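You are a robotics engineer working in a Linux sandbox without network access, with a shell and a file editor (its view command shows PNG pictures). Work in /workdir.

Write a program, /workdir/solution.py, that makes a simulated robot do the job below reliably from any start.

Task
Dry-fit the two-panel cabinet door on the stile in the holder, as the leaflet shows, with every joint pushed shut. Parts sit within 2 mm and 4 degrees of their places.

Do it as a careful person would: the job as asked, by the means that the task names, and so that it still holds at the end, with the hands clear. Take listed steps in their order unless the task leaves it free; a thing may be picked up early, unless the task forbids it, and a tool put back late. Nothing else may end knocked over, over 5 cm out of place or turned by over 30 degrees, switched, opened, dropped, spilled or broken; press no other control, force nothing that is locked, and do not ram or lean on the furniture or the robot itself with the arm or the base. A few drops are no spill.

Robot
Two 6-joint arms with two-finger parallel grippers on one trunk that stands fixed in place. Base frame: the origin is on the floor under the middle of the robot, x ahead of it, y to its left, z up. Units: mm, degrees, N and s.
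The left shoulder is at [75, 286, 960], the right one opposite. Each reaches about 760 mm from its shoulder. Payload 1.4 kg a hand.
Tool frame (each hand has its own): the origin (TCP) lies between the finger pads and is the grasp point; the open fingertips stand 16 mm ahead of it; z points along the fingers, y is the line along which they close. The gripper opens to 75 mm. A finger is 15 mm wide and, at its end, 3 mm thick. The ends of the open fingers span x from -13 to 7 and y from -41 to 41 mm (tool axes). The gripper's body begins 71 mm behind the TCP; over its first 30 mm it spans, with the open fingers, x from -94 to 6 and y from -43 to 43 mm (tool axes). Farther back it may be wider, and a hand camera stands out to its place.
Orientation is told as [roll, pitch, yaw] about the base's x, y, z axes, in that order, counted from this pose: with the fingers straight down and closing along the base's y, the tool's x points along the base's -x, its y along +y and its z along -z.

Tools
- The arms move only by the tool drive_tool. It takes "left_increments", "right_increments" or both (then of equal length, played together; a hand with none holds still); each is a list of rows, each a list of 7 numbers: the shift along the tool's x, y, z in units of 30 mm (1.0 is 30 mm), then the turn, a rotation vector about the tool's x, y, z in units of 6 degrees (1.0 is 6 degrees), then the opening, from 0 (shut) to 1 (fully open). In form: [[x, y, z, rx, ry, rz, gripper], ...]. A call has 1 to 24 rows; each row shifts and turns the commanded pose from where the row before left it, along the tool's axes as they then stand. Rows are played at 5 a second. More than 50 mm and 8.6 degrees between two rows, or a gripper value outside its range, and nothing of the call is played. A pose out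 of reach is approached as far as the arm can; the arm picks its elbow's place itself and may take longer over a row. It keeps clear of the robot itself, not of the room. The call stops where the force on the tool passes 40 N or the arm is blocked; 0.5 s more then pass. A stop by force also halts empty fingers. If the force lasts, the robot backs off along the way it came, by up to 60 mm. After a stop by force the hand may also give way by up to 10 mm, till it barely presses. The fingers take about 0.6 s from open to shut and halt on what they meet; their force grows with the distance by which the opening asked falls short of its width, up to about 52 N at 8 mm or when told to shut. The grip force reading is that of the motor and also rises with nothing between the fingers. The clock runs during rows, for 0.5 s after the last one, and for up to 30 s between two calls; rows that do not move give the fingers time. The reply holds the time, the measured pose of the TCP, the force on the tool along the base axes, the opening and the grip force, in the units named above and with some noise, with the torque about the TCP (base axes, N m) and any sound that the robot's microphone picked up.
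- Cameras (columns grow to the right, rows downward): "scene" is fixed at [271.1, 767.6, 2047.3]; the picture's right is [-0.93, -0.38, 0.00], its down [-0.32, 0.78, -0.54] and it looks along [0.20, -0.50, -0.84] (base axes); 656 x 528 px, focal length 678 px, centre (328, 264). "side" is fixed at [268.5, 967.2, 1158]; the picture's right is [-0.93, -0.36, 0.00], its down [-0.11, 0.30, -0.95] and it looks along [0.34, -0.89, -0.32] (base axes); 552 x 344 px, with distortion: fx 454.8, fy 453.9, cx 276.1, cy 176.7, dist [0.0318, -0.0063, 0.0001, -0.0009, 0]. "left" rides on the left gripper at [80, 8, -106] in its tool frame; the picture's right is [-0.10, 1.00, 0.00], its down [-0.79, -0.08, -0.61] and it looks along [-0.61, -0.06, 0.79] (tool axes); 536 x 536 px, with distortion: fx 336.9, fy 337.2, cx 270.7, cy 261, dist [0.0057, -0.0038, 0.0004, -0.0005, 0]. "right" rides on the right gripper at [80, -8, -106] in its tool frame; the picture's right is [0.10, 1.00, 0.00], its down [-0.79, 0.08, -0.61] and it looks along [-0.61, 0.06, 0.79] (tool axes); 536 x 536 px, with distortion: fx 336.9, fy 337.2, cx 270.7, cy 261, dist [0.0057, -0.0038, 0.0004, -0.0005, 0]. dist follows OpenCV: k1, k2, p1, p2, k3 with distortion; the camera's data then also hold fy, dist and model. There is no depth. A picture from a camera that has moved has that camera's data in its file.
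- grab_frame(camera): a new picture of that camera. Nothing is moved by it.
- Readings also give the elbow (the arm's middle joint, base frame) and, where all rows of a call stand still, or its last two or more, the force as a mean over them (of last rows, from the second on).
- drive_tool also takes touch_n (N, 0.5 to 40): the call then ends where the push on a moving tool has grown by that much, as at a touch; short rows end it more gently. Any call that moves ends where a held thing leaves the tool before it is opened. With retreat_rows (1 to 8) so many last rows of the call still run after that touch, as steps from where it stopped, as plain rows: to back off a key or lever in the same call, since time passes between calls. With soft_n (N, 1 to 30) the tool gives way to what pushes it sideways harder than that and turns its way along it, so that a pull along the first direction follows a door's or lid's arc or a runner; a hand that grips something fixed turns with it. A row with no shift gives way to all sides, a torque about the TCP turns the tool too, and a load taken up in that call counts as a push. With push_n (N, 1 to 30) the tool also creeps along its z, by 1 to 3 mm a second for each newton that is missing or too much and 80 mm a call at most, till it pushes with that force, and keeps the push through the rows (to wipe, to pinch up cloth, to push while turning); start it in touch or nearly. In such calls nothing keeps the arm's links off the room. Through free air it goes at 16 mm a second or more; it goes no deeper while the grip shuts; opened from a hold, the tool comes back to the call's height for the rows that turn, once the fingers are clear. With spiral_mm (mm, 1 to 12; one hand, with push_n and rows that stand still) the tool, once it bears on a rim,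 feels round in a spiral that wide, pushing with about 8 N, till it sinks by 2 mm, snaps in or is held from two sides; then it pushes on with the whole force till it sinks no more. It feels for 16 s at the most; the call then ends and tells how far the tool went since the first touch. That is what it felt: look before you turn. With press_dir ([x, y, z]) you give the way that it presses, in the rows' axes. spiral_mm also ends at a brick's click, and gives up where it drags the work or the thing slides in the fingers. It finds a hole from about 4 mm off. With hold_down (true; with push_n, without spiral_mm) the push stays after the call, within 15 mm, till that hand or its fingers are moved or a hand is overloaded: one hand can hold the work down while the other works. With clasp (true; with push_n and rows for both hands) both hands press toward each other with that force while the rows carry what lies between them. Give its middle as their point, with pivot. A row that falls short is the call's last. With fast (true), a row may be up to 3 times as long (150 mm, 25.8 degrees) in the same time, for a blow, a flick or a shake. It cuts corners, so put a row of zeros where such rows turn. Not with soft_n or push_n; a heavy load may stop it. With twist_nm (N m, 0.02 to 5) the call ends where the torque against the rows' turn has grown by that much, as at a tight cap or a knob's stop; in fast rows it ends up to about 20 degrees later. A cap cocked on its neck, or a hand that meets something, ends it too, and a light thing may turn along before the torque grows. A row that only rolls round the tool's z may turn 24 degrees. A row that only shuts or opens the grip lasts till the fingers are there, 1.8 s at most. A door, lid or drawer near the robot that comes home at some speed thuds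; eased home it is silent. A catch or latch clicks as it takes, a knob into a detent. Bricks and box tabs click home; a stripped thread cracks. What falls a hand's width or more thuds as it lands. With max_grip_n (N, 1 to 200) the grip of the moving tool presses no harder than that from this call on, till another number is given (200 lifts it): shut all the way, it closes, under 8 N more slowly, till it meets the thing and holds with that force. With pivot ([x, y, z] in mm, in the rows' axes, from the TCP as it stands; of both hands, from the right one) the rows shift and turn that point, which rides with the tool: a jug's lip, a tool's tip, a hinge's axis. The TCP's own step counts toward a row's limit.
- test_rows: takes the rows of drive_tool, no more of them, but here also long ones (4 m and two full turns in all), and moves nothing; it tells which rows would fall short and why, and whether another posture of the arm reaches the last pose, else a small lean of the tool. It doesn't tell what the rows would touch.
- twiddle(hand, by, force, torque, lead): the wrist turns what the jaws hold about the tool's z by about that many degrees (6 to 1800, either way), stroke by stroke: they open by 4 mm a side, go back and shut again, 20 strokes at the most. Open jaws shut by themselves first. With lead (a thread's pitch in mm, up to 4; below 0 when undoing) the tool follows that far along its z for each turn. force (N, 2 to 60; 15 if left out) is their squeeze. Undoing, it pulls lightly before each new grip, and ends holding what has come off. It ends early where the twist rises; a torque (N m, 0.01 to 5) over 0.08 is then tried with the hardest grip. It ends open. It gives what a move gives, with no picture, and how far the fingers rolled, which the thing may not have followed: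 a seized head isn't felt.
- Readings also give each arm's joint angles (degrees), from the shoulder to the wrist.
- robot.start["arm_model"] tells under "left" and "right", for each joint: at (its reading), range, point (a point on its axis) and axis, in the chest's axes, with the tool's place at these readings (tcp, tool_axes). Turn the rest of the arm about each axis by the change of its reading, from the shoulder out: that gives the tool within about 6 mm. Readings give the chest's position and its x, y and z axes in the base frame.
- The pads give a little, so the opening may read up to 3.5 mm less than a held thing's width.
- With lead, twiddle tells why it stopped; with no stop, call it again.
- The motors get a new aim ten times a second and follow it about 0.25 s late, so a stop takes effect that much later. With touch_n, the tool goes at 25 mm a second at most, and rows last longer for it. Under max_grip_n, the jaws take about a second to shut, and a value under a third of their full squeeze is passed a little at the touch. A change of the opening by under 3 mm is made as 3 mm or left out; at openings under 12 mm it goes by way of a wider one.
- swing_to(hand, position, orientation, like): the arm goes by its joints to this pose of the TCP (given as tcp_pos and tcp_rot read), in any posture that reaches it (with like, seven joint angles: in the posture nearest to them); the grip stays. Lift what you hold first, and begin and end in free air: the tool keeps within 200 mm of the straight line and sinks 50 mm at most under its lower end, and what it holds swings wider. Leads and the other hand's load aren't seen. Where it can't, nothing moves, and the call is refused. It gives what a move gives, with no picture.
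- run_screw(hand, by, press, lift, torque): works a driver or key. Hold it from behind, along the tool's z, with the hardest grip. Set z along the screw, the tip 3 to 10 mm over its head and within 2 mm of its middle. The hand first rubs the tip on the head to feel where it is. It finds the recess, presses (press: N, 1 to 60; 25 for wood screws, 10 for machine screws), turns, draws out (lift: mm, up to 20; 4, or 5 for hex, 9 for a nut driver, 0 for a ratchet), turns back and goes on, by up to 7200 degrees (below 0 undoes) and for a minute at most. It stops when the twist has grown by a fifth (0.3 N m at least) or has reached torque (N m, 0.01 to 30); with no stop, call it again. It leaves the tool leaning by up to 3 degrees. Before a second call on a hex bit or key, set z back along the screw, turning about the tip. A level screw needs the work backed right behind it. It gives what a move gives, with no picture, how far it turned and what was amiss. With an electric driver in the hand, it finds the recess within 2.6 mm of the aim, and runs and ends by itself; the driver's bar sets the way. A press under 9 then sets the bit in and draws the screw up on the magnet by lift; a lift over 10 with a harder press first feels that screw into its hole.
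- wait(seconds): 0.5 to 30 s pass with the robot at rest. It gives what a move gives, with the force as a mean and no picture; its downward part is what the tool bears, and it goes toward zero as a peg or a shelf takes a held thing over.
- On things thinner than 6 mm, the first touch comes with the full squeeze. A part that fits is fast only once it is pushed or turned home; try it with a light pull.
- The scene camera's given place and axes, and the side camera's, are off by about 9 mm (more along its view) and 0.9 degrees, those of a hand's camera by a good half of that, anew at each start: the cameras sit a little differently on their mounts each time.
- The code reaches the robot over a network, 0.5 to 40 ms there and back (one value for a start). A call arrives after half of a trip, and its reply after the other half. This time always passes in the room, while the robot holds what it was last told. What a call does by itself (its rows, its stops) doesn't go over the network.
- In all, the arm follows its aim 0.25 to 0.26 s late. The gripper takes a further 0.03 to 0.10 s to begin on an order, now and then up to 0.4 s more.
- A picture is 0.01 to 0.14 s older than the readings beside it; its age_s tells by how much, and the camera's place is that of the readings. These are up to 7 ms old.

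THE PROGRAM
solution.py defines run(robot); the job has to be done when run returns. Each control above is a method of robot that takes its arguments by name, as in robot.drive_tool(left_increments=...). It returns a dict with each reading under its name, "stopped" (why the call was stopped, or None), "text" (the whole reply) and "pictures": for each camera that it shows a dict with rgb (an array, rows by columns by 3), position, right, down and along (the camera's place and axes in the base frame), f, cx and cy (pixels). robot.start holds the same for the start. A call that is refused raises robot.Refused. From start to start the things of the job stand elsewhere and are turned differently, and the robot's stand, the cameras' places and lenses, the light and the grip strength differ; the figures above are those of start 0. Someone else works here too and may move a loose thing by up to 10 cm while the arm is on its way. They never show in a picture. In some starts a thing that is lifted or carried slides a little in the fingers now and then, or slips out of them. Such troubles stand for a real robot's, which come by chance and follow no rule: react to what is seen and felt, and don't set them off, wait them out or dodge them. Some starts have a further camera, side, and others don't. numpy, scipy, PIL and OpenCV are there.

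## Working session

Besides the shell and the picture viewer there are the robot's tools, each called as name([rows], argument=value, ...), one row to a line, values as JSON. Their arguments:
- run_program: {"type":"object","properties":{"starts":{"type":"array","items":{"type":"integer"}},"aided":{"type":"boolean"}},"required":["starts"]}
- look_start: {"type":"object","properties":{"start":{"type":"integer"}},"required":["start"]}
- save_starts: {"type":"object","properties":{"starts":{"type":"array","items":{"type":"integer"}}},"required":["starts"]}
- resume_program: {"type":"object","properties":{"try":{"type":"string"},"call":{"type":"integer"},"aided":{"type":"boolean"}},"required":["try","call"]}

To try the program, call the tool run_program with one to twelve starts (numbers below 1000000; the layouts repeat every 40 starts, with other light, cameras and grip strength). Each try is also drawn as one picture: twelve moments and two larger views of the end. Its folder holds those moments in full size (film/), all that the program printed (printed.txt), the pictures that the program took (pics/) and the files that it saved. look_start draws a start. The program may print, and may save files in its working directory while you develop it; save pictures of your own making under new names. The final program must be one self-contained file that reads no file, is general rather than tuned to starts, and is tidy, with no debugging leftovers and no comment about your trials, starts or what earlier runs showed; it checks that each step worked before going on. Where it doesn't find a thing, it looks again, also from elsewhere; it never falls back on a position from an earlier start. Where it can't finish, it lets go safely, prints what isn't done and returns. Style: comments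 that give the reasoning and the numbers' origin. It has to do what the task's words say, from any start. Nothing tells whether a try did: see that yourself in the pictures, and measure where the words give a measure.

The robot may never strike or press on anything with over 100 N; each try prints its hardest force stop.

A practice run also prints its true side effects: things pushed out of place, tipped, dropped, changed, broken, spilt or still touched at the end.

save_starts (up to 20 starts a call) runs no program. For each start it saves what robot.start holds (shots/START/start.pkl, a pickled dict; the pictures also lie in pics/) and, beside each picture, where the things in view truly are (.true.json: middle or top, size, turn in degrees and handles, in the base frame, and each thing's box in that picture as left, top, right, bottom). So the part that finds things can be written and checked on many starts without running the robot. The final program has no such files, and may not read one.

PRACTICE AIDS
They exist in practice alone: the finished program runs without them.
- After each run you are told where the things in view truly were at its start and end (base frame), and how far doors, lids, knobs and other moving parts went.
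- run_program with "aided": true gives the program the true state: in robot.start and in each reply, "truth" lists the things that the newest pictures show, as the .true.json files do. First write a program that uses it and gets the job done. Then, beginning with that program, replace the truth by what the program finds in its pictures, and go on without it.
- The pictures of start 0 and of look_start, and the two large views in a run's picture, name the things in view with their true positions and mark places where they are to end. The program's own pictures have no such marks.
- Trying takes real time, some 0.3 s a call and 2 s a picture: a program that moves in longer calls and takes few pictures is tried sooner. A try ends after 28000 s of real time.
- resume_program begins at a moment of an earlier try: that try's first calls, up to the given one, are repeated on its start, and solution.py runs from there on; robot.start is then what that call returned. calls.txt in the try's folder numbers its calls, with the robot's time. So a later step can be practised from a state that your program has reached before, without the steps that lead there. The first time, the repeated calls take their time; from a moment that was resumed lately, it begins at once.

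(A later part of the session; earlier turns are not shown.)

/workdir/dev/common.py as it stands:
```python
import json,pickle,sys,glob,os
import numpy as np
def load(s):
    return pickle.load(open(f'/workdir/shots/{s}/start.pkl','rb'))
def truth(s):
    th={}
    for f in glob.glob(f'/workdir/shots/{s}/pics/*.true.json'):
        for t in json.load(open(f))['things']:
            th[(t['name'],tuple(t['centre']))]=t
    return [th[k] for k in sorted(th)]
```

```bash
cd /workdir; cat src/i_skills.py src/j_fitting.py
```

```text
# ---------------------------------------------------------------------------
# Taking a part, and passing it from hand to hand
# ---------------------------------------------------------------------------

def clamp(arm, part, width):
    """Shuts the jaws and, if they close on the part, notes how it must now lie between them."""
    before = part.T
    arm.jaws(0)
    if not -4.5 < arm.width - width < 2.5:
        raise Setback(f"the jaws did not close on the {part.name}")
    grasp = inv(before) @ arm.tool()
    closing = grasp[:3, 1]
    axis = EYE[np.abs(closing).argmax()] * np.sign(closing[np.abs(closing).argmax()])
    grasp = tipped(grasp, unit(np.cross(closing, axis)), angle_between(closing, axis))
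    grasp[:3, 3] -= axis * (axis @ grasp[:3, 3])
    arm.other.held, part.carrier, part.examined, part.jammed = None, None, False, False
    arm.held, arm.grasp, arm.gripped = part, grasp, width


def close_in(cell, arm, goal, approach, freedoms):
    """Brings the fingers to a goal in two stages, each after a look."""
    for stop, mm, reach in ((approach - 21, 8, 30), (0, 2, 10)):
        cell.locate([arm], freedoms(mm), reach, 0.38)       # things in the trays show faintly
        off = log6(inv(goal()) @ arm.tool())[:3]
        if norm(off[:2]) > 3:
            arm.move(goal() @ shift(z=off[2]))
        arm.settle(goal() @ shift(z=-stop))


def take(cell, plan, part):
    arm, grasp = plan.arm, plan.grasp

    def goal():
        return pick_pose(arm, part, grasp.T, plan.lean)

    cell.park(arm.other)
    arm.jaws(pick_opening(grasp.width, plan.lean))
    cell.travel(arm, goal() @ shift(z=-grasp.approach))
    cell.group(part)[0].examined = False        # until the close look has borne it out
    close_in(cell, arm, goal, grasp.approach, lambda mm: cell.loose(part, mm))
    cell.group(part)[0].examined = True
    lifted = shift(z=part.kind.lift) @ goal()
    clamp(arm, part, grasp.width)
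    say('clamped', arm.width, log6(inv(grasp.T) @ arm.grasp))
    arm.move(lifted)
    cell.look([arm], [cell.in_jaws(arm)], 20)


def hand_over(cell, plan, part):
    giver, taker, taken = plan.arm, plan.arm.other, plan.taken
    if ball_gap(giver.balls(giver.solve(plan.meeting @ giver.grasp)[0]), ARM_RADII,
                taker.balls(), ARM_RADII) < 60:
        cell.park(taker)
    cell.travel(giver, plan.meeting @ giver.grasp)
    taker.jaws(pick_opening(taken.width, 0) - 4)
    cell.travel(taker, part.T @ taken.T @ shift(z=-taken.approach))
    close_in(cell, taker, lambda: part.T @ taken.T, taken.approach,
             lambda mm: [in_space(part, mm, mm / 2)])
    clamp(taker, part, taken.width)
    draw_back(giver, part)
    cell.look([taker], [cell.in_jaws(taker)], 20)


def put_down(cell, arm):
    """Lays the held part on a free spot of the bench, as flat as the grasp allows."""
    part, count = arm.held, 3000
    R = (rz(cell.rng.uniform(0, 360, count)) @ rx(15 * cell.rng.integers(24, size=count))
         @ ry(90 * cell.rng.integers(4, size=count)))
    places = cell.holder.T[:3, 3] + cell.rng.uniform((-190, -500, 0), (100, 500, 0), (count, 3))
    places[:, 2] = TABLE + np.abs(R[:, 2]) @ part.shape.half
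    T = pose(R, places)
    q, leeway = arm.solve(np.array([T, shift(z=30) @ T]) @ arm.grasp)
    i = np.flatnonzero(leeway.min(0) > 5)
    room = body_gap(apply(T[i], part.kind.balls), part.kind.radii, cell.obstacles(part), bench=False)
    gap = body_gap(arm.balls(q[0, i], arm.width + 14), ARM_RADII, cell.obstacles(part))
    cost = places[i, 2] / 5 - room / 20 + cramp(np.minimum(gap, room - 8), leeway.min(0)[i])
    if not np.isfinite(cost).any():
        raise Setback(f"there is no room to put the {part.name} down")
    goal = T[i[cost.argmin()]] @ arm.grasp
    cell.park(arm.other)
    cell.travel(arm, shift(z=30) @ goal)
    arm.move(shift(z=-2) @ goal, speed=4)
    let_go(arm)


def draw_back(arm, part):
    arm.jaws(arm.width + 15)
    arm.move(arm.tool() @ shift(z=-part.kind.way_out(arm.grasp) - 3))


def let_go(arm):
    arm.relax()
    part, arm.held = arm.held, None
    draw_back(arm, part)


# ---------------------------------------------------------------------------
# Sliding the stand round where no hand gets in line with its panels, and back again
# ---------------------------------------------------------------------------

GRIP_RADIUS = 75.0      # of the stand's friction on the bench: 50 if spread evenly, 90 at the corners
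SHORT = 22.0            # the fingers start this far from what they are to push


class Stroke:
    """A push with the shut fingers along `way`, at one of some spots above each other.

    All is given in the stand's frame. The stand turns about a fixed pivot, and the hand turns with it. `bearing` is the point
    of the tool that pushes, and R are the turns of the tool that would do, relative to the stand.
    """

    def __init__(self, stand, spots, way, bearing, R):
        self.stand, self.way, self.bearing = stand, way, bearing
        self.lever = np.cross(spots[0], way)[2]
        self.pivot = np.cross(Z, way) * GRIP_RADIUS ** 2 / self.lever
        self.hands = np.vstack([pose(R, spot - R @ bearing) for spot in spots])

    def place(self, angle):
        return self.stand.T @ about(self.pivot, rz(angle * np.sign(self.lever)))

    def choose_hand(self, cell, angle):
        """The cost of pushing this far, with the arm and the pose that are best for it."""
        group = cell.group(self.stand)
        others, places = cell.obstacles(*group), [self.place(a) for a in np.linspace(0, angle, 5)]
        rim = np.column_stack(grid(np.linspace(-65, 65, 6), np.linspace(-40, 40, 4), [0]))
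        room = body_gap(apply(np.array(places), rim), np.full(len(rim), 12), others, bench=False)
        if room[1:].min() < min(room[0], 6):
            return np.inf, None, None
        start = self.stand.T @ shift(*-SHORT * self.way) @ self.hands
        poses = np.array([start @ shift(z=-35), start, *(T @ self.hands for T in places[1:]),
                          places[-1] @ self.hands @ shift(z=-40)])
        options = []
        for arm in cell.arms:
            q, leeway = arm.solve(poses)
            i = np.flatnonzero(leeway.min(0) > 4)
            balls, cost = arm.balls(q[:, i], 0), np.full(len(self.hands), np.inf)
            cost[i] = cramp(np.minimum(body_gap(balls, ARM_RADII, others).min(0) - 4,
                                       body_gap(balls[:2], ARM_RADII, group).min(0)), leeway.min(0)[i])
            options.append((cost.min(), arm, self.hands[cost.argmin()]))
        return min(options, key=lambda option: option[0])

    def play(self, cell, arm, hand, angle):
        stand, short = self.stand, shift(*-SHORT * self.way) @ hand
        cell.park(arm.other)
        cell.shut(arm)
        cell.travel(arm, stand.T @ short @ shift(z=-40))
        stand.examined = False
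        close_in(cell, arm, lambda: stand.T @ short, 40, lambda mm: cell.loose(stand, mm))
        places = np.array([self.place(a) for a in np.linspace(0, angle, 8)])
        group, motion = cell.group(stand), places[-1] @ inv(stand.T)
        # It takes about 2 N to slide the stand.
        arm.through(list(arm.solve(places @ hand)[0]), 6, point=self.bearing,
                    force=2 * places[4, :3, :3] @ self.way)
        for body in group:
            body.T = motion @ body.T
        say('stroke', angle, log6(stand.T), log6(inv(stand.T @ hand) @ arm.tool()))
        clear = shift(*-6 * stand.T[:3, :3] @ self.way) @ arm.tool()
        arm.move(clear)
        arm.move(clear @ shift(z=-40))


def pointing(headings, dips, rolls):
    """Turns of the tool with the fingers pointing one way and dipping, the jaws level at roll 0."""
    heading, dip, roll = grid(headings, dips, rolls)
    return rz(heading) @ ry(dip - 90) @ DOWN @ rz(roll)


def hooks(cell, stand):
    """The fingers reach in behind a panel's upright edge and draw it along, too low to tip it."""
    for panel, end, face, slant in itertools.product(cell.group(stand)[1:], (-1, 1), (-1, 1),
                                                     (25, 40, 52, 64)):
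        fingers = rz(-end * face * slant) @ (-end * X)
        way = np.cross(Z, fingers) * end * face
        R = pointing([np.arctan2(fingers[1], fingers[0]) / DEG], range(0, 61, 15), (-90, 0, 90, 180))
        # The fingers taper steeply on the side away from the camera, and would slip off there.
        yield Stroke(stand, apply(inv(stand.T) @ panel.T, [(60 * end, 0, z) for z in (-25, -5, 20)]),
                     way, np.array([0, 0, -3.0]), R[R[:, :, 0] @ way > -0.5])


def pokes(stand):
    """The fingertips push on one of the stand's sides, near a corner."""
    for axis, side, end, slant in itertools.product((0, 1), (-1, 1), (-0.7, -0.35, 0.35, 0.7), (-20, 0, 20)):
        way = rz(slant) @ EYE[axis] * -side
        yield Stroke(stand, [STAND.half * (side * EYE[axis] + end * EYE[1 - axis]) + 4 * Z], way,
                     np.array([0, 0, 14.0]), pointing(np.arctan2(way[1], way[0]) / DEG + np.arange(-60, 61, 20),
                                                      (25, 40, 55, 70), (-90, 0, 90, 180)))


def slide_stand(cell, stand, strokes, angles, fault, enough):
    """Plays the stroke that leaves the least fault in the stand's place, if that is an improvement."""
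    best, choice = fault(stand.T) - 0.1, None
    for angle in angles:
        for stroke in strokes:
            cost, arm, hand = stroke.choose_hand(cell, angle)
            if np.isfinite(cost) and (total := cost / 3 + fault(stroke.place(angle))) < best:
                best, choice = total, (stroke, arm, hand, angle)
        if best < enough:
            break
    if not choice:
        raise Setback("the stand cannot be slid round")
    say('slide', '%.2f' % best, choice[1].name, choice[3], choice[0].way, choice[0].pivot, log6(choice[2]))
    choice[0].play(cell, *choice[1:])


def bring_round(cell, stand):
    group = cell.group(stand)

    def fault(T):
        """What it would cost to take the panels out one after the other."""
        before, motion, total = [body.T for body in group], T @ inv(stand.T), 0
        for body in group:
            body.T = motion @ body.T
        for panel in group[1:]:
            reach = max(arm.solve(panel.T @ PANEL_KIND.grasps.T)[1].max() for arm in cell.arms)
            total += min(pick_cost(cell, panel), 1.5) + max(30 - reach, 0) / 50
        for body, T in zip(group, before):
            body.T = T
        return total

    cell.displaced.setdefault(stand, stand.T)
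    slide_stand(cell, stand, list(hooks(cell, stand)), (15, 24, 35, 45, 55, 65), fault, 0.4)


def put_back(cell):
    """Pushes the stand back to well within the 50 mm and 30 degrees that it may be out of place."""
    for stand, home in cell.displaced.items():
        def fault(T):
            way = log6(inv(home) @ T)
            return np.hypot(norm(way[:2]) / 50, abs((way[5] + 90) % 180 - 90) / 30)

        for _ in range(6):
            survey(cell)
            say('put back', '%.2f' % fault(stand.T), log6(inv(home) @ stand.T))
            if fault(stand.T) < 0.7:
                break
            slide_stand(cell, stand, list(pokes(stand)), (5, 10, 16, 23, 31, 40, 50), fault, 0)
    cell.displaced = {}


# ---------------------------------------------------------------------------
# Putting a part into its seat, and pushing it home
# ---------------------------------------------------------------------------

SHUT = 0.9                              # a joint with a smaller gap (mm) is taken as shut
FORCES = (18, 27, 35, 41)               # push fits take up to about 25 N; the robot stops at 40
HINGE = 8                               # a pinch (N) that still lets a part turn out of line
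# What the pictures cannot resolve is searched for, a little way along and across the door.
SEARCH = ((0, 0), (0, 0), (0, 1.5), (0, -1.5), (1.5, 0), (-1.5, 0))


def look_at_joint(cell, freedom):
    """Both hand cameras look, so that neither has to judge a distance along its line of sight."""
    standing = cell.door and cell.door[0] not in freedom.members
    cell.locate(cell.arms, [freedom] + ([cell.rocking()] if standing else []))


def lower_edge(arm, way):
    """The two ends of the held part's lower edge, in the tool's frame."""
    half, up = way.seat.kind.shape.half, np.sign(way.seat.T[2, 2])
    return apply(inv(way.flip @ arm.grasp), [(s * half[0], 0, -half[2] * up) for s in (-1, 1)])


def line_up(cell, arm, way, offset):
    """Brings the part's lower edge to just above where it goes in."""
    seat = way.seat
    beyond = seat.kind.shape.half[1] * 0.65 if seat.wedge else 0
    for height in (7, 4, 4, 4, 4):
        look_at_joint(cell, cell.in_jaws(arm))
        goal = shift(*offset) @ way.tool(arm.grasp, seat.entry + height, way.tilt, beyond)
        ends = lower_edge(arm, way)
        off = apply(arm.tool(), ends) - apply(goal, ends)
        say('line', height, off.ravel())
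        if height == 4 and norm(off[:, :2]).max() < 1.0 and np.abs(off[:, 2]).max() < 3:
            return
        arm.settle(goal, 0.8, points=ends)


def plug_in(cell, arm, way, offset):
    """Lowers a part onto its tapered tenons; tells whether it went past their tips."""
    seat, part = way.seat, arm.held
    arm.move(shift(*offset) @ way.tool(arm.grasp, seat.entry - 3, 0), speed=3)
    say('down', seat.misses(part.T).ravel(), arm.force)
    if seat.misses(part.T)[:, 2].max() > seat.entry - 3.5:
        arm.shove(4, 6)
    look_at_joint(cell, cell.in_jaws(arm))
    say('plug', seat.misses(part.T).ravel(), arm.force)
    misses = seat.misses(part.T)
    return misses[:, 2].max() < seat.entry - 2 and np.abs(misses[:, :2]).max() < 4


def wedge_in(cell, arm, way, offset):
    """Sets the tilted part's foot into the slot, draws it against the near wall and rights it.

    The arm is too soft to press by overshooting, so it is told the forces: down, and toward itself.
    """
    seat, part, grasp = way.seat, arm.held, arm.grasp

    def go(stages, down, back, point=lower_edge(arm, way).mean(0)):
        path, _ = arm.solve(np.array([shift(*offset) @ way.tool(grasp, seat.entry - depth, tilt, beyond)
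                                      for depth, tilt, beyond in stages]))
        arm.through(list(path), 8, force=-down * Z - back * X, point=point)
        say('wedge', np.array(stages[-1]), seat.misses(part.T).ravel(), arm.force, arm.width)

    go([(2, way.tilt, 0.65 * seat.kind.shape.half[1])], 1, 0)
    go([(3, way.tilt, 0)], 2, 3)
    if way.tilt > way.lean:
        go([(4, tilt, 0) for tilt in np.linspace(way.tilt, way.lean, 4)], 1, 1.5)
    if way.lean > way.last_tilt:
        arm.jaws(0, HINGE)
        go([(5, tilt, 0) for tilt in np.linspace(way.lean, 0, 6)], 1.5, 0)
        arm.grasp = inv(shift(z=seat.entry) @ seat.T @ way.flip) @ way.tool(grasp, seat.entry, 0)
    if not way.last_tilt:
        go([(7, 0, 0), (10, 0, 0)], 0, 0)
    look_at_joint(cell, cell.in_jaws(arm, 3, 3, tilt=3))
    misses = seat.misses(part.T)
    say('wedged', misses.ravel(), log6(inv(seat.T @ way.flip) @ part.T))
    if misses[:, 2].max() > seat.entry - (0.5 if way.last_tilt else 3) or np.abs(misses[:, :2]).max() > 4:
        return False
    if not way.last_tilt:
        # Now that it is guided, it is centred along the door and lowered with no more force.
        grasp = arm.grasp if way.lean == 0 else grasp
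        offset = (arm.tool() - way.tool(grasp, 0, 0))[:3, 3] * X - seat.T[:3, 0] * misses[:, 0].mean() * bool(way.lean)
        go([(depth, 0, 0) for depth in np.linspace(10, seat.entry - way.hold, 8)], 0, 0)
    return True


def coaxing(seat, part):
    """The sideways force that frees a loose fit: toward its lower end, and against its tilt."""
    ends, up = seat.misses(part.T)[:, 2], part.T[:3, 2] * np.sign(part.T[2, 2])
    force = seat.T[:3, 0] * np.clip((ends[0] - ends[1]) / 2, -4, 4) - X * np.clip(40 * up[0], -3, 3)
    return 0 * Z if seat.joints else force


def push_home(cell, arm, way):
    """Pushes a gripped part down to where it is to be let go, unless it slides in the jaws."""
    seat, part, grasp = way.seat, arm.held, arm.grasp
    for count, force in enumerate(seat.pushes or (4, 4, 5)):
        gap = seat.misses(part.T)[:, 2].max() - way.hold
        if gap < SHUT + count / 2 or norm(log6(inv(grasp) @ arm.grasp)[:3]) > 3.5:
            break
        arm.shove(gap, force, aside=coaxing(seat, part))
        say('push', force, seat.misses(part.T).ravel(), arm.force, 'give %.1f' % arm.give(arm.q))
        look_at_joint(cell, cell.in_jaws(arm, 3))
        say('   seen', seat.misses(part.T).ravel(), log6(inv(grasp) @ arm.grasp))
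    # A rail can swivel on its tenon by some degrees; it is left square, for the panels' sake.
    askew = log6(inv(seat.T @ way.flip) @ part.T)[5] * part.T[2, 2]
    if abs(askew) > 1.2 and part.name == "rail":
        arm.move(about(part.T[:3, 3], rz(-askew)) @ arm.tool(), speed=3)
        say('square', askew, log6(inv(seat.T @ way.flip) @ part.T))


def in_seat(seat, part, mm):
    """A part in its seat can slide up and down, rock a little, and has some play."""
    half = seat.kind.shape.half
    foot = part.T @ shift(z=(10 - half[2]) * np.sign(part.T[2, 2]))
    rock = min(1.5, mm / half[0] / DEG)
    return Freedom([part], foot, [0.5, 0.3, mm, 1.0, rock, min(1.0, 0.3 / half[0] / DEG)])


def follow_down(cell, way, part):
    """Finds a loose-fitting part that was let go: it may have slid home, part way, or not at all."""
    seat, perched = way.seat, part.T
    views = [cell.view(arm) for arm in cell.arms]
    cell.bodies.remove(part)
    cell.look(cell.arms, views=views)
    cell.bodies.append(part)
    results = []
    for height in (None, *np.arange(0, seat.misses(perched)[:, 2].max() + 4, 8)):
        part.T = perched if height is None else shift(z=height) @ seat.T @ way.flip
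        fit = Fit(views, [part], cell.bodies, [in_space(part, 3, 4) if height is None
                                               else in_seat(seat, part, 3)], 12)
        results.append((fit.evidence([part]) * (0.9 if height is None else 1), part.T))
    evidence, part.T = max(results, key=lambda result: result[0])
    say('followed', np.array([e for e, _ in results]), seat.misses(part.T).ravel())
    if evidence < 0:
        cell.lose(part)
        raise Setback(f"the {part.name} is gone from its seat")


def fit_part(cell, plan, part):
    arm, way, seat = plan.arm, plan.way, plan.way.seat
    half = seat.kind.shape.half
    mouth = seat.T[:3, 3] + Z * (seat.entry - half[2])
    cell.attend(arm, [way.tool(arm.grasp, seat.entry + 16, way.tilt),
                      way.tool(arm.grasp, way.hold, way.last_tilt)],
                mouth + corners((-half[0], 0, 3), (half[0], 0, 25)) @ cell.holder.T[:3, :3].T)
    for along, across in SEARCH:
        offset = cell.holder.T[:3, :3] @ (along, across, 0)
        line_up(cell, arm, way, offset)
        grasp, above = arm.grasp, arm.tool()
        if (wedge_in if seat.wedge else plug_in)(cell, arm, way, offset):
            break
        arm.move(shift(z=above[2, 3] - arm.tool()[2, 3] + 3) @ arm.tool())
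        if arm.squeeze == HINGE:
            arm.grasp = grasp
            arm.jaws(0)
    else:
        raise Setback(f"the {part.name} does not go in")
    if not way.last_tilt:
        with contextlib.suppress(Setback):
            push_home(cell, arm, way)
    let_go(arm)
    part.examined = True
    if not seat.joints:
        follow_down(cell, way, part)
    if seat.flip(part) is None:
        raise Setback(f"the {part.name} has not gone into its seat")
    cell.seat(seat, part, way.flip)


def press_pose(cell, arm, part, point):
    """The cheapest way to set the shut fingertips on a point, and the tool's point that bears."""
    heading, pitch, roll = grid(range(-90, 91, 15), range(0, 76, 6), range(-90, 91, 30))
    R = rz(heading) @ ry(-pitch) @ DOWN @ rz(roll - heading)
    # The tips' lowest edge bears; it is set a little short, as the tips' end holds better on a
    # narrow top than their flank.
    tip = corners((-4.5, -2.5, 16), (3.5, 2.5, 16))
    low = np.exp(-(R @ tip.T)[:, 2] / 0.5)
    bearing = (low / low.sum(1, keepdims=True)) @ tip
    T = pose(R, point - (R @ bearing[..., None])[..., 0])
    q, leeway = arm.solve(np.array([shift(z=14) @ T, shift(z=-8) @ T]))
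    # Closing across the door, the tips would be narrow enough to sink into a mortise.
    i = np.flatnonzero((leeway.min(0) > 8) & (np.abs(R[:, 0, 1]) < 0.75))
    gap = body_gap(arm.balls(q[1, i], 0), ARM_RADII, cell.obstacles(part))
    above = body_gap(arm.balls(q[0, i], 0)[:, :len(HAND_BALLS)][:, ~FINGER_BALLS],
                     HAND_BALLS[~FINGER_BALLS, 3], [part]) - 15
    cost = np.full(len(T), np.inf)
    cost[i] = (pitch[i] / 40 + np.abs(roll[i]) / 300 + arm.give(q[1, i]) / 10
               + cramp(np.minimum(gap, above), leeway.min(0)[i]))
    best = cost.argmin()
    return cost[best], T[best], bearing[best]


def lowered(seat, part, x, by):
    """Where the part is if it has gone down at x; a long one then turns about its other end."""
    if len(seat.joints) < 2 or not x:
        return shift(z=-by) @ part.T
    return part.T @ about(-x * X, ry(by / (2 * x) / DEG * np.sign(part.T[2, 2])))


def press(cell, seat, x, forces):
    """Presses on a part's top at x along it, harder and harder, until that joint has gone down."""
    part = seat.part

    def spot():
        return apply(part.T, (x, 0, part.shape.half[2] * np.sign(part.T[2, 2])))

    def gap():
        return np.interp(x, part.shape.half[0] * np.array([-1, 1]), seat.misses(part.T)[:, 2])

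    def look(mm):
        look_at_joint(cell, in_seat(seat, part, mm))
        part.T = seat.snap(part.T)

    options = [(*press_pose(cell, arm, part, spot()), arm) for arm in cell.arms]
    cost, T, bearing, arm = min(options, key=lambda option: option[0])
    if np.isinf(cost):
        raise NoWay("no hand reaches where the part has to be pressed")
    start = gap()
    cell.shut(arm)
    cell.attend(arm, [shift(z=14) @ T, T], spot() + corners((0, -25, 2), (0, 25, 20)))
    for height in (6, 3):
        look(1.5)
        T[:3, 3] = spot() - T[:3, :3] @ bearing
        arm.settle(shift(z=height) @ T, points=[bearing])
    arm.move(shift(z=-2) @ T, speed=3)
    for force in forces:
        before = apply(arm.tool(), bearing)[2]
        arm.shove(min(gap(), 7), force, bearing, coaxing(seat, part))
        sunk = max(before - apply(arm.tool(), bearing)[2], 0)
        part.T = lowered(seat, part, x, min(sunk, gap()))
        look(1.5 + sunk / 2)
        astray = apply(arm.tool(), bearing) - spot()
        say('press', arm.name, x, force, 'give %.1f pitch %.0f sunk %.1f' % (arm.give(arm.q), angle_between(T[:3, 2], -Z), sunk), seat.misses(part.T).ravel(), astray)
        if gap() < max(SHUT, start - 7 if x else 0) or norm(astray) > 5:
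            break
    arm.move(shift(z=20) @ arm.tool())


def inspect(cell, seat):
    """Measures how far a part stands proud of its seat, looking from elsewhere if need be."""
    part = seat.part
    for arm in (None, *cell.arms):
        with contextlib.suppress(Setback):
            if arm:
                cell.watch(arm, apply(part.T, part.shape.vertices) + 3 * Z, fresh=[arm.q])
            look_at_joint(cell, in_seat(seat, part, 2.5))
            say('seated', seat.name, seat.misses(part.T).ravel(), log6(inv(cell.holder.T) @ cell.door[0].T))
            if seat.flip(part) is not None:
                gaps, part.T = seat.gaps(part.T), seat.snap(part.T)
                return gaps
    cell.lose(part)
    raise Setback(f"the {part.name} is not in its seat")


def drive_home(cell, seat):
    """Presses on a part's widest joint until all are shut; tells the widest gap that is left."""
    for _ in range(3 * max(len(seat.joints), 1)):
        gaps = inspect(cell, seat)
        if gaps.max() < SHUT:
            return gaps.max()
        press(cell, seat, (seat.joints or [0])[gaps.argmax()], FORCES if seat.joints else (6, 10))
    return inspect(cell, seat).max()
```

```bash
cd /workdir; cat src/k_finding.py src/l_job.py
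```

```text
# ---------------------------------------------------------------------------
# Finding things anywhere on the bench
# ---------------------------------------------------------------------------

BENCH = np.array([(-275, -640), (400, 640)])        # the bench top, measured from the holder
REACHED = np.array([(400, -250), (750, 250)])       # where a holder can be that both arms reach
FOUND = 0.42                                        # true finds have a merit of 0.5 to 0.9
MOUNTING = np.array([9, 9, 15, 0.9, 0.9, 0.9])       # how far a room's camera is off its data
UNKNOWN = 0.35                                      # the share of any colour where nothing is seen


def ramp(value, low, high):
    return np.clip((value - low) / (high - low), 0, 1)


def materials(view, centre):
    """How much each pixel looks like each material. The grey bench sets the white balance."""
    rgb = cv2.GaussianBlur(view.rgb.astype(np.float32), (0, 0), 1.0) + 1
    spots = np.column_stack(grid(range(-200, 300, 10), range(-560, 561, 10), [TABLE])) + (*centre, 0)
    u, v = view.project(spots[view.shows(spots)]).astype(int).T
    samples = rgb[v, u][np.argsort(rgb[v, u].sum(1))]
    rgb /= np.median(samples[len(samples) // 10:len(samples) * 6 // 10], axis=0)
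    light, (r, g, b) = rgb.mean(2), np.moveaxis(rgb / rgb.sum(2, keepdims=True), 2, 0)
    # Against the bench, r - b is 0.06 to 0.2 for wood and over 0.26 for the stained panels.
    orange, red = ramp(r - b, 0.21, 0.27), ramp(r - g, 0.32, 0.4)
    wood = ramp(r - b, 0.035, 0.075) * (1 - orange)
    return {"wood": wood * ramp(light, 1.1, 1.9), "beech": ramp(r - b, 0.06, 0.1) * ramp(light, 1.3, 2.0),
            "brown": wood * (1 - ramp(light, 1.9, 2.4)), "orange": orange * (1 - red),
            "white": (1 - ramp(r - b, 0.1, 0.16)) * ramp(light, 1.6, 2.4)}


def sample(view, image, points):
    """The image's values where the points are seen (... x n x 3)."""
    uv = view.project(points.astype(np.float32)).astype(np.float32).reshape(-1, points.shape[-2], 2)
    values = [cv2.remap(image, uv[at:at + 30000], None, cv2.INTER_NEAREST, borderValue=UNKNOWN)
              for at in range(0, len(uv), 30000)]
    return np.concatenate(values).reshape(points.shape[:-1])


def carried(group, motion):
    """Copies of a group of bodies, moved; the first carries the others."""
    copies = [copy.copy(body) for body in group]
    for body in copies:
        body.T, body.carrier = motion @ body.T, None if body is copies[0] else copies[0]
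    return copies


def surface(body):
    """Points spread over a body's top, or over its face if it is a sheet."""
    points = np.column_stack(grid(*[np.linspace(-0.75, 0.75, 3 + int(h / 60)) * h
                                    for h in body.shape.half])) + body.shape.middle
    if body.shape is LEAFLET:
        points[:, 1] = 0.57 * points[:, 2] - 96
    points = apply(body.T, points)
    if body.shape is not LEAFLET and body.carrier is None:
        points[:, 2] = apply(body.T, body.shape.hulls[0])[:, 2].max()
    elif body.carrier:
        points = points[points[:, 2] > points[:, 2].mean() + 1]
    return np.unique(points.round(), axis=0)


class Search:
    """Looks through one picture. What known bodies cover counts neither for nor against a find."""

    def __init__(self, cell, view):
        self.cell, self.view = cell, view
        centre = cell.holder.T[:2, 3] if cell.holder else REACHED.mean(0)
        self.colours, self.area = materials(view, centre), BENCH + centre if cell.holder else REACHED

    def uncovered(self):
        covered = np.zeros(self.view.rgb.shape[:2], np.uint8)
        for body in self.cell.bodies + self.view.screens:
            for hull in body.shape.hulls:
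                points = apply(body.T, hull)
                if (apply(inv(self.view.T), points)[:, 2] > 5).all():
                    cv2.fillConvexPoly(covered, cv2.convexHull(
                        self.view.project(points).round().astype(np.int32)), 1)
        return {name: np.where(covered, UNKNOWN, image) for name, image in self.colours.items()}

    def filling(self, colours, group, places):
        """How well the bodies' own colours fill them, with the group shifted to each place."""
        return np.mean([sample(self.view, colours[body.shape.colour], surface(body) + places[:, None])
                        .mean(1) for body in group], 0)

    def guesses(self, colours, group, count):
        """The likeliest places for a group: its colours lie inside its outline, and not outside."""
        view, found, kept = copy.copy(self.view), [], []
        view.screens, size = [], norm(group[0].shape.half[:2] if group[0].shape is LEAFLET
                                      else group[0].shape.half)
        step = np.clip(size / 12, 3, 12)
        places = np.column_stack(grid(*(np.arange(*ends, step) for ends in self.area.T), [0]))
        middle = sample(view, cv2.dilate(colours[group[-1].shape.colour], np.ones((9, 9))),
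                        (places + group[0].T[:3, 3] + Z * group[0].shape.middle[2])[:, None])
        places = places[(middle[:, 0] >= UNKNOWN) | (len(group) > 1)]
        eye, sight = view.T[:3, 3], view.T[:3, 2]
        ahead = (eye + sight * (TABLE - eye[2]) / min(sight[2], -0.3)) * (1, 1, 0)
        lopsided = norm(sum(body.T[:2, 3] for body in group)) > 12      # a tray that is partly empty
        for yaw in np.arange(-180, 180 * lopsided, min(step / size / DEG, 15)) if len(places) else ():
            turned = carried(group, pose(rz(yaw)))
            filled = self.filling(colours, turned, places)
            index = np.argsort(-filled)[:1500]
            near, score = places[index], filled[index] / 2
            probe = carried(turned, shift(*ahead))
            for body in probe:
                edges = Edges(view, body, probe)
                index = np.flatnonzero(edges.outline)
                index = index[::len(index) // 36 + 1]
                for sign in (1, -1) if len(index) else ():
                    points = edges.P[index] - ahead - sign * 0.75 * step * unit(edges.rate[index])
                    score += sign / len(probe) * sample(view, colours[body.shape.colour],
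                                                        points + near[:, None]).mean(1)
            found += [(score[i], *near[i, :2], yaw) for i in np.argsort(-score)[:60]]
        for _, x, y, yaw in sorted(found, reverse=True):
            if len(kept) < count and all(np.hypot(x - a, y - b) + abs(np.sin((yaw - c) * DEG)) * size
                                         > 2 * step for a, b, c in kept):
                kept.append((x, y, yaw))
                yield carried(group, pose(rz(yaw), (x, y, 0)))

    def merit(self, group, colours, mm=6):
        """Fits a group to the picture; near 1 if all its edges and its colours are there."""
        lead = group[0]
        freedom = Freedom(group, pose(EYE, lead.T[:3, 3]),
                          [mm, mm, mm / 6, 0.3, 0.3, min(mm, 9) / norm(lead.shape.half) / DEG])
        scene = list(dict.fromkeys(self.cell.bodies + group))
        share, length = Fit([self.view], group, scene, [freedom], mm).support()
        return share * length / (length + 2) * np.sqrt(self.filling(colours, group, 0 * EYE)[0])

    def gone(self, group):
        """Whether a group should show in the picture, and does not."""
        points, eye = surface(group[0]), self.view.T[:3, 3]
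        others = [body for body in self.cell.bodies if body not in group] + self.view.screens
        if (self.view.shows(points) & (first_hit(eye, points, others) > 1)).mean() < 0.6:
            return False
        before = [body.T for body in group]
        merit = self.merit(group, self.colours, 5 if group[0].examined else 12)
        moved = norm(before[0][:3, 3] - group[0].T[:3, 3])
        if merit < 0.5 or moved > 4: say('still', group[0].name, '%.2f' % merit, moved.round())
        if group[0].examined and moved < 8:     # what the hands' cameras told is more exact
            for body, T in zip(group, before):
                body.T = T
        else:
            group[0].examined = False
        return merit < 0.7 * FOUND

    def find(self, group, least=FOUND):
        """Puts the group at the best of its likely places, in any of its stances."""
        colours, cell = self.uncovered(), self.cell
        lead = group[0]
        rivals = [(self.merit(guess, colours, max(6, norm(lead.shape.half) / 12)), guess)
                  for stance in stances(group)
                  for guess in self.guesses(colours, stance, 4 if cell.holder else 12)]
        rivals = [(merit, guess) for merit, guess in rivals if not overlaps(core(guess[0]), cell.bodies) and (
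            not isinstance(lead, Part) or abs(at_rest(cell, guess[0]) - guess[0].T)[2, 3] < 7)]
        # A part may also be in the seat that is next to be filled, or have dropped back into its tray.
        places = [(seat.T, None) for seat in cell.open_seats()[:1] if seat.kind.shape is lead.shape]
        if isinstance(lead, Part) and lead.home and lead.home[0] in cell.bodies:
            places.append((lead.home[0].T @ lead.home[1], lead.home[0]))
        for T, tray in places:
            guess = [Body(lead.name, lead.shape, T, tray)]
            if not overlaps(core(guess[0]), [body for body in cell.bodies if body.shape is lead.shape]):
                rivals.append((self.merit(guess, self.colours, 1.5), guess))
        merit, found = max(rivals, key=lambda rival: rival[0], default=(0, None))
        say('find', group[0].name, '%.2f' % merit, found and log6(found[0].T))
        if merit > least:
            for body, twin in zip(group, found):
                body.T = twin.T
            lead.carrier = found[0].carrier
            cell.bodies += group
            cell.missing[:] = [other for other in cell.missing if other[0] is not lead]


def stances(group):
    """The ways in which a group can rest on the bench, each placed at the origin."""
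    lead = group[0]
    if not isinstance(lead, Part):
        return [carried(group, shift(z=lead.T[2, 3]) @ inv(lead.T))]
    turns = (rx(90), EYE) if lead.shape in (STILE, PANEL) else (rx(90), EYE, ry(90))
    return [[Body(lead.name, lead.shape, pose(R, Z * (TABLE + up + np.abs(R[2]) @ lead.shape.half)))]
            for R in turns for up in ((0, PLATE) if lead.shape is STILE else (0,))]


def core(body):
    axis = body.shape.half.argmax()
    return apply(body.T, body.shape.middle
                 + np.outer(np.linspace(-0.8, 0.8, 20), EYE[axis] * body.shape.half))


def at_rest(cell, body):
    """The body's pose when it is set down on the bench, or on the holder's plate if it is over it."""
    over = (np.abs(apply(inv(cell.holder.T), core(body))[:, :2]) < HOLDER.half[:2]).all(1).any()
    height = TABLE + PLATE * over + np.abs(body.T[2, :3]) @ body.shape.half
    return shift(z=height - body.T[2, 3]) @ body.T


def fixed_view(cell, camera):
    """A picture from a camera of the room, which is first set right against what is well known."""
    view = cell.picture(camera)
    known = [body for body in cell.bodies if (body.carrier or body).examined]
    share = 0.5 if camera in cell.cameras else 1.0
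    view.T = cell.cameras.get(camera, view.T)
    if known:
        fit = Fit([view], known, cell.bodies, [Freedom([view], view.T, share * MOUNTING)], 25 * share)
        if fit.support()[0] < 0.4:
            fit.place(0 * fit.x)
    cell.cameras[camera] = view.T
    return view


def searches(cell):
    """One picture after the other: from the room's cameras, then from the hands'."""
    for camera in ("scene", "side"):
        if camera in cell.robot.start["pictures"]:
            yield Search(cell, fixed_view(cell, camera))
    patches = ((200, 300), (-90, 300), (110, 0), (-90, 0), (-90, -330), (150, -330))
    for x, y in patches if cell.holder else ():
        arm = cell.right if y < 0 else cell.left
        with contextlib.suppress(Setback):
            cell.park(arm.other)
            calibrate(cell, arm)
            points = cell.holder.T[:3, 3] + (x, y, 0) + corners((-90, -130, -30), (90, 130, -30))
            cell.watch(arm, points, dips=(40, 52, 64), ranges=(340, 420, 500))
            views = [cell.view(arm)]
            cell.look([arm], views=views)
            yield Search(cell, views[0])


def survey(cell):
    """Checks that everything is still where it was, and searches for what is not."""
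    for arm in cell.arms:
        cell.park(arm)
    for count, search in enumerate(searches(cell)):
        for body in cell.leaders() if count == 0 else ():
            if search.gone(cell.group(body)):
                cell.lose(body)
        # Big things come first, as a small one may look like a piece of a big one.
        for group in sorted(cell.missing, key=lambda group: -norm(group[0].shape.half)):
            search.find(group)
        if not cell.missing:
            break
    needed = [group[0].name for group in cell.missing if group[-1].shape not in (BLOCK, STAND)]
    if needed:
        raise Setback("not found: " + ", ".join(needed))
    for arm in cell.arms:
        calibrate(cell, arm)
    for body in sorted(cell.leaders(), key=lambda body: body.T[1, 3]):
        if not body.examined:
            examine(cell, body)


def find_holder(cell):
    """All else is measured from the holder, so an error in its place does no harm."""
    holder = Body("holder", HOLDER, shift(z=TABLE + 34.5))
    cell.missing.append([holder])
    for arm in cell.arms:
        cell.park(arm)
    for search in searches(cell):
        search.find([holder], 0.75 * FOUND)
        if holder in cell.bodies:
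            break
    else:
        cell.missing.clear()
        raise Setback("the holder is not found")
    view = search.view
    Fit([view], [holder], [holder], [on_bench(holder, 30, 3), Freedom([view], view.T, MOUNTING)], 6)
    cell.holder, cell.seats, holder.examined = holder, seats(holder), True
    # Other people's benches adjoin on both sides, and odds and ends stand along the back.
    x, y, _ = holder.T[:3, 3]
    cell.keep_out += [zone((x - 300, y + side * 650, 0), (x + 500, y + side * 1400, 930))
                      for side in (-1, 1)] + [zone((x + 300, y - 650, 0), (x + 900, y + 650, 1500))]
    cell.unseen = [zone((x + 40, y - 650, 0), (x + 300, y + 650, 1010)),
                   zone((x - 100, y - 650, 0), (x + 300, y + 650, 890))]


def calibrate(cell, arm):
    """Learns where the arm's camera and fingers truly are, from five views of the holder."""
    postures = []
    while len(arm.sightings) < 5:
        cell.park(arm.other)
        if not arm.sightings and not postures:
            cell.find_fingers(arm)
        if len(postures) == 10:
            raise Setback(f"the {arm.name} camera does not find the holder")
        cell.watch(arm, apply(cell.holder.T, np.outer((-150, -50, 50, 150), X)), fresh=postures,
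                   ranges=(190, 260, 340, 420))
        postures.append(arm.q)
        cell.look([arm], [], 30 if arm.sightings else 70)


def rivals(cell, part):
    """All the ways in which a part that was seen from afar may truly lie, with their freedoms."""
    axis = part.shape.half.argmax()
    kinds = (NARROW_KIND, WIDE_KIND) if part.name == "rail" else (part.kind,)
    start = part.T
    for kind, roll in itertools.product(kinds, range(0, 360, 30)):
        rolled = start @ pose(turn(axis, roll))
        if roll < 180 or kind in (STILE_KIND, NARROW_KIND):
            part.kind, part.T = kind, rolled
            if roll % 90 == 0:
                part.T = at_rest(cell, part)
                yield cell.resting(part, 5), 1.0
            # It may also be propped up on something, which is less likely.
            part.T = rolled
            yield Freedom([part], rolled, [5, 5, 5, *(3 + 6 * EYE[axis])]), 0.93


def examine(cell, body):
    """A close look from the side shows just how a thing lies, and which face has the grooves."""
    group, postures, single = cell.group(body), [], isinstance(body, Part)
    arms = sorted(cell.arms, key=lambda arm: -arm.side * (body.T[1, 3] - cell.holder.T[1, 3]))
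    for arm in (arms[0], arms[0], arms[1], arms[0]):
        cell.park(arm.other)
        try:
            cell.watch(arm, np.vstack([apply(b.T, b.shape.vertices) for b in group]), fresh=postures,
                       across=[body.T[:3, body.shape.half.argmax()] * single], dips=(40, 52, 64),
                       ranges=(220, 280, 350, 420))
        except Setback:
            continue
        postures.append(arm.q)
        views = [cell.view(arm)]
        cell.look([arm], views=views)
        fit = Fit(views, group, cell.bodies, cell.loose(body, 12), 45)
        share, clear = fit.support()[0], True
        if single:
            results = []
            for freedom, likelihood in rivals(cell, body):
                trial = Fit(views, group, cell.bodies, [freedom], 14)
                results.append((trial.evidence(group) * likelihood, trial.support()[0], body.kind, body.T))
            evidence, share, body.kind, body.T = max(results, key=lambda result: result[0])
            margin = min(evidence - e for e, _, kind, T in results
                         if kind is not body.kind or kind.flip_between(T, body.T, 40) is None)
            clear = margin > 0.02 * evidence + 1
            say('   ', 'ev %.0f margin %.1f' % (evidence, margin), body.shape.half)
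        say('examine', body.name, arm.name, 'share %.2f' % share, log6(body.T)); show(views, group, cell.bodies)
        if share < (0.65 if single else 0.45):      # the trays are dark, so their edges are faint
            fit.place(0 * fit.x)
        elif clear:
            body.examined = True
            return
    cell.lose(body)
    raise Setback(f"the {body.name} is not seen clearly")


# ---------------------------------------------------------------------------
# The job
# ---------------------------------------------------------------------------

ATTEMPTS = 8                            # at one seat


def kit():
    """All that is to be found on the bench, in groups that move as one."""
    def tray(name, shape, part, kind, places):
        body = Body(name, shape, shift(z=TABLE + shape.half[2]))
        return [body] + [Part(part, kind, shift(x, y, TABLE + z), body) for x, y, z in places]

    return [[Body("leaflet", LEAFLET, shift(z=TABLE))],
            tray("stand", STAND, "panel", PANEL_KIND, [(0, -28, 78), (0, 28, 78)]),
            tray("block", BLOCK, "tenon", TENON_KIND, zip(*grid((-32.5, 32.5), (-50, 0, 50), [25]))),
            *([Part(name, kind)] for name, kind in [("stile", STILE_KIND), ("rail", NARROW_KIND)] * 2
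              + [("rail", WIDE_KIND)])]


def choose(cell, seat):
    """The loose part that is to go into the seat."""
    parts = [body for body in cell.bodies if body.shape is seat.kind.shape and body not in cell.door]
    if not parts:
        raise Setback(f"there is nothing to make the {seat.name} of")
    if seat.kind is STILE_KIND:
        # A stile on or behind the holder must go first: later it could not be got at.
        return max(parts, key=lambda part: apply(part.T, STILE.vertices)[:, 0].max()
                   - 3 * body_gap(apply(part.T, STILE_KIND.balls), STILE_KIND.radii, [cell.holder],
                                  bench=False))
    # The hand's camera trails below it, so the parts nearest to the robot are in its way.
    started = [part for part in parts if seat.flip(part) is not None]
    return min(started or parts, key=lambda part: min(pick_cost(cell, part), 9) + part.T[0, 3] / 200)


def fill(cell, seat):
    """Goes on from whatever state the work is in, until the seat holds its part."""
    for _ in range(8):
        part = cell.left.held or cell.right.held
        if not part:
            survey(cell)
            part = choose(cell, seat)
            if (flip := seat.flip(part)) is not None:
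                return cell.seat(seat, part, flip)
        if part.shape is PANEL and part.carrier and pick_cost(cell, part) > 0.9:
            bring_round(cell, part.carrier)
            continue
        plan = Plan(cell, part, seat)
        if np.isinf(plan.cost):
            if cell.hand_with(part):
                put_down(cell, cell.hand_with(part))
            raise Setback(f"no grasp gets the {part.name} into its seat")
        say('plan %.1f' % plan.cost, plan.arm.name, log6(plan.grasp.T), plan.lean, plan.way and (plan.way.lean, plan.way.hold))
        if not cell.hand_with(part):
            take(cell, plan, part)
        elif plan.way:
            return fit_part(cell, plan, part)
        else:
            hand_over(cell, plan, part)
    raise Setback(f"the {part.name} keeps changing hands")


def regain(cell):
    """After a setback: notes what has slipped out, and gets the hands clear of what they are at."""
    for arm in cell.arms:
        if arm.slipped():
            cell.lose(arm.held)
            arm.held = None
    for arm in sorted(cell.arms, key=lambda arm: bool(arm.held)):
        with contextlib.suppress(Setback):
            arm.relax()
            if cell.gaps(arm, arm.q) < 8 and (arm.held or arm.width > 2):
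                arm.jaws(0 if arm.held else max(arm.opening, arm.width + 12))
            for _ in range(4):
                if cell.gaps(arm, arm.q) < 8:
                    arm.move(shift(z=25) @ arm.tool() if arm.held else arm.tool() @ shift(z=-25))
    for arm in cell.arms:
        with contextlib.suppress(Setback):
            if not arm.held:
                cell.park(arm)


def persist(cell, step, attempts=ATTEMPTS):
    for cell.setbacks in range(attempts):
        try:
            return step()
        except Setback as setback:
            print(f"setback: {setback}")
            say('SETBACK', setback)
            regain(cell)
            if cell.setbacks == attempts - 1:
                raise


def complete(cell, seat):
    say('=====', seat.name)
    if seat in cell.open_seats():
        fill(cell, seat)
    # What stays just a little proud is pushed home by the parts above.
    if drive_home(cell, seat) > 4 and not seat.joints:
        cell.door.remove(seat.part)
        seat.part.jammed = True
        raise Setback(f"the {seat.name} is jammed")


def finish(cell):
    """A last firm push over each rail shuts whatever joint below still gapes by a hair."""
    top = cell.seats[-1]
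    complete(cell, top)
    for x in top.joints:
        press(cell, top, x, FORCES[2:3])
    if drive_home(cell, top) > 1.5 * SHUT:
        raise Setback("the joints do not shut")


def run(robot):
    cell = Cell(robot)
    try:
        for arm in cell.arms:
            arm.anchor()
        persist(cell, functools.partial(find_holder, cell), 3)
        cell.missing += kit()
        for seat in cell.seats:
            persist(cell, functools.partial(complete, cell, seat))
        persist(cell, functools.partial(finish, cell))
        print("The door is together.")
    except Setback:
        print("not done:", ", ".join(seat.name for seat in cell.open_seats()) or "the last joints")
    for arm in cell.arms:
        with contextlib.suppress(Setback):
            if arm.held:
                persist(cell, functools.partial(put_down, cell, arm), 3)
    try:
        persist(cell, functools.partial(put_back, cell), 4)
    except Setback:
        print("not done: the panels' stand is not back in its place")
    for arm in cell.arms:
        with contextlib.suppress(Setback):
            cell.park(arm)
```

View /workdir/start0/pics/000_scene.png

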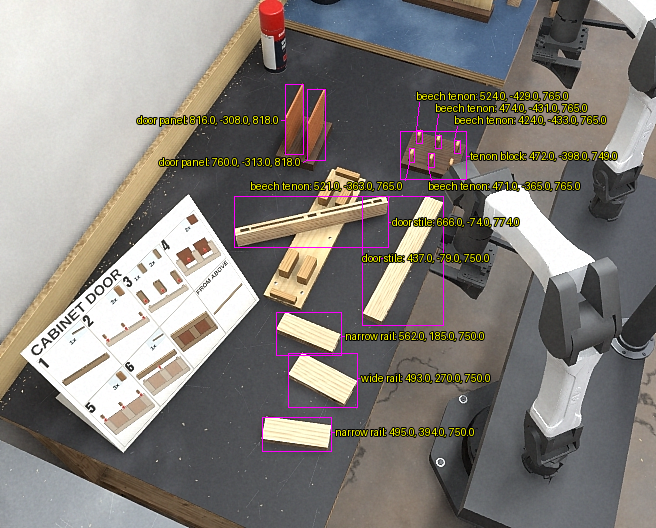

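```bash
cd /workdir; cat trc ev mo; cat dev/sim.py; cat dev/core.py dev/ed.py; cat dev/t9.py
```

```text
#!/bin/bash
# tr [start] : newest trace
d=$(ls -d /workdir/runs/*start$1 | tail -1); cat $d/trace.txt | sed 's/  */ /g; s/\[ /[/g; s/ \]/]/g' | cut -c1-${W:-240}
#!/bin/bash
# ev START : the events of the newest run
W=${W:-170} ./trc $1 | grep -v 'look L.*True\|show L\|PRINT setback\|] line \|] ev \|] find \|] examine \|clamped'
#!/usr/bin/env python3
# mo START n1 n2 ... [-s scale] : mosaic of look pictures of the newest run
import sys,glob,cv2,numpy as np
a=sys.argv[1:]; s=None
if '-s' in a: s=float(a[-1]); a=a[:-2]
d=sorted(glob.glob(f'/workdir/runs/*start{a[0]}'))[-1] if '_' not in a[0] else '/workdir/runs/'+a[0]
ims=[cv2.imread(f'{d}/L{int(n):03d}.jpg') for n in a[1:]]
s=s or (1 if len(ims)==1 else .65)
ims=[cv2.resize(i,None,fx=s,fy=s,interpolation=cv2.INTER_AREA) for i in ims]
h=max(i.shape[0] for i in ims); w=max(i.shape[1] for i in ims)
ims=[np.pad(i,((0,h-i.shape[0]),(0,w-i.shape[1]),(0,0))) for i in ims]; n=min(2,len(ims))
while len(ims)%n: ims.append(0*ims[0])
cv2.imwrite('/workdir/dev/m.png',np.vstack([np.hstack(ims[i:i+n]) for i in range(0,len(ims),n)]))
from core import *
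HOLD=pickle.load(open('/workdir/dev/holders.pkl','rb'))
class Fake:
    def __init__(s,n): s.start=load(n)
def world(cell,tr,h):
    """bodies from the truth"""
    cell.holder=Body('holder',HOLDER,pose(rz(-90),(h[0],h[1],774.5))); W=dict(stile=[],rail=[],tenon=[],panel=[])
    for t in tr:
        n=t['name']; c=np.array(t['centre'],float); R=rz(t['yaw'])
        if n=='door stile':
            if t['tilt']>45: R=R@rx(90 if np.sin(np.radians(t['yaw']))<0 else -90)
            else: c[2]+=.5
            W['stile'].append(Part('stile',STILE_KIND,pose(R,c)))
        elif 'rail' in n: W['rail'].append(Part(n,NARROW_KIND if 'narrow' in n else WIDE_KIND,pose(R@rx(90),c)))
        elif n=='beech tenon': W['tenon'].append(Part('tenon',TENON_KIND,pose(R,c)))
        elif n=='door panel': W['panel'].append(Part('panel',PANEL_KIND,pose(R,c)))
        elif n=='tenon block': W['block']=Body('block',BLOCK,pose(R,c))
    if len(W['panel'])==2: W['stand']=Body('stand',STAND,pose(W['panel'][0].T[:3,:3],np.r_[(W['panel'][0].T+W['panel'][1].T)[:2,3]/2,753]))
    cell.bodies=[cell.holder]+W['stile']+W['rail']+W['tenon']+W['panel']+[W[k] for k in('block','stand') if k in W]
    for p in W['tenon']: p.carrier=W.get('block')
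    for p in W['panel']: p.carrier=W.get('stand')
    return W

def leaflet(cell,c,yaw):
    sh=Shape().solid(np.array([(x,y,z) for x in(-210,210) for y,z in((-97,-133),(97,-133),(0,133))],float)).done()
    sh.boxes=[(np.array([0,0,z]),np.array([210,97*(133-z+22)/266,22])) for z in np.linspace(-111,111,6)]
    cell.bodies.append(Body('leaflet',sh,pose(rz(yaw),c)))

import core as _c
_named={id(v):k for k,v in vars(_c).items() if isinstance(v,(Shape,Kind))}
def dump(cell,path):
    class P(pickle.Pickler):
        def persistent_id(s,o): return 'robot' if o is cell.robot else _named.get(id(o))
    with open(path,'wb') as f: P(f).dump(cell)
def undump(path,robot=None):
    class U(pickle.Unpickler):
        def persistent_load(s,k): return robot if k=='robot' else getattr(_c,k)
    return U(open(path,'rb')).load()
import glob,sys,pickle,json,time,os
_src=''.join(open(f).read() for f in sorted(glob.glob('/workdir/src/[a-z]_*.py')))
exec(compile(_src,'/workdir/dev/all.py','exec')); open('/workdir/dev/all.py','w').write(_src)
from common import load,truth
np.set_printoptions(precision=1,suppress=True,linewidth=170)
def draw(v,bodies,scene=None,k=1,im=None,col=(0,255,0)):
    if im is None: im=cv2.resize(v.rgb[:,:,::-1],None,fx=k,fy=k,interpolation=cv2.INTER_CUBIC)
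    for b in bodies:
        e=Edges(v,b,bodies if scene is None else scene)
        for u in e.uv: cv2.circle(im,(int((u[0]+.5)*k),int((u[1]+.5)*k)),1 if k>1 else 0,col,-1)
    return im
def mosaic(ims,n,path='/workdir/dev/m.png'):
    h=max(i.shape[0] for i in ims); w=max(i.shape[1] for i in ims)
    ims=[np.pad(i,((0,h-i.shape[0]),(0,w-i.shape[1]),(0,0))) for i in ims]
    while len(ims)%n: ims.append(np.zeros_like(ims[0]))
    cv2.imwrite(path,np.vstack([np.hstack(ims[i:i+n]) for i in range(0,len(ims),n)]))
def truth_bodies(tr):
    B=[]
    for t in tr:
        sh={'door stile':STILE,'narrow rail':NARROW_RAIL,'wide rail':WIDE_RAIL,'door panel':PANEL,'tenon block':BLOCK,'panel stand':STAND,'beech tenon':TENON}.get(t['name'])
        if sh is None: continue
        c=list(t['centre'])
        if sh is STILE and t['tilt']==0: c[2]+=.5
        B.append(Body(t['name'],sh,pose(rz(t['yaw'])@rx(90 if t['tilt']==90 else 0),c)))
    return B
def sub(path,a,b,n=1):
    path='/workdir/src/'+[f for f in __import__('os').listdir('/workdir/src') if f.startswith(path+'_')][0]
    s=open(path).read(); assert a in s,(path,a); open(path,'w').write(s.replace(a,b) if n==0 else s.replace(a,b,n))
def cut(path,start,end,new):
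    """replace from `start` up to (not including) `end` (None: end of file)"""
    path='/workdir/src/'+[f for f in __import__('os').listdir('/workdir/src') if f.startswith(path+'_')][0]
    s=open(path).read(); i=s.index(start); j=s.index(end,i+1) if end else len(s); open(path,'w').write(s[:i]+new+s[j:])
from sim import *
import core as C
C.say=lambda *a:0
for n in map(int,sys.argv[1:]):
    cell=Cell(Fake(n)); h=HOLD[n][1]; h=np.round((h[:2]-[-3,-10])/50)*50+[-3,-10]; W=world(cell,truth(n),h); out=[]; t0=time.time()
    for a in cell.arms: a.q=PARKED
    pool=W['stile']+W['rail']+W['tenon']+W['panel']; cell.seats=seats(cell.holder)
    for s in cell.seats:
        try: p=choose(cell,s)
        except Setback: p=Part('x',s.kind,s.T); cell.bodies.append(p); out.append('none')
        else:
          if s.flip(p) is not None: out.append('in')
          else:
            P=Plan(cell,p,s); e=min((seat_options(cell,a,p,s,p.kind.grasps) for a in cell.arms),key=lambda o:o[0].min()); w=P.way or e[1][e[0].argmin()]
            out.append('%s%.1f%s'%(p.name[0],P.cost,'' if P.way else 'H')+('' if s.kind not in (STILE_KIND,PANEL_KIND) else '(%s,%s,%s)'%(int(P.lean) if np.isfinite(P.cost) else '-',w and w.lean,w and w.hold)))
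        p.T=s.T; p.carrier=None; cell.seat(s,p,np.eye(4))
    print(n,h.astype(int),' '.join(out),'%.0fs'%(time.time()-t0),flush=True)
```

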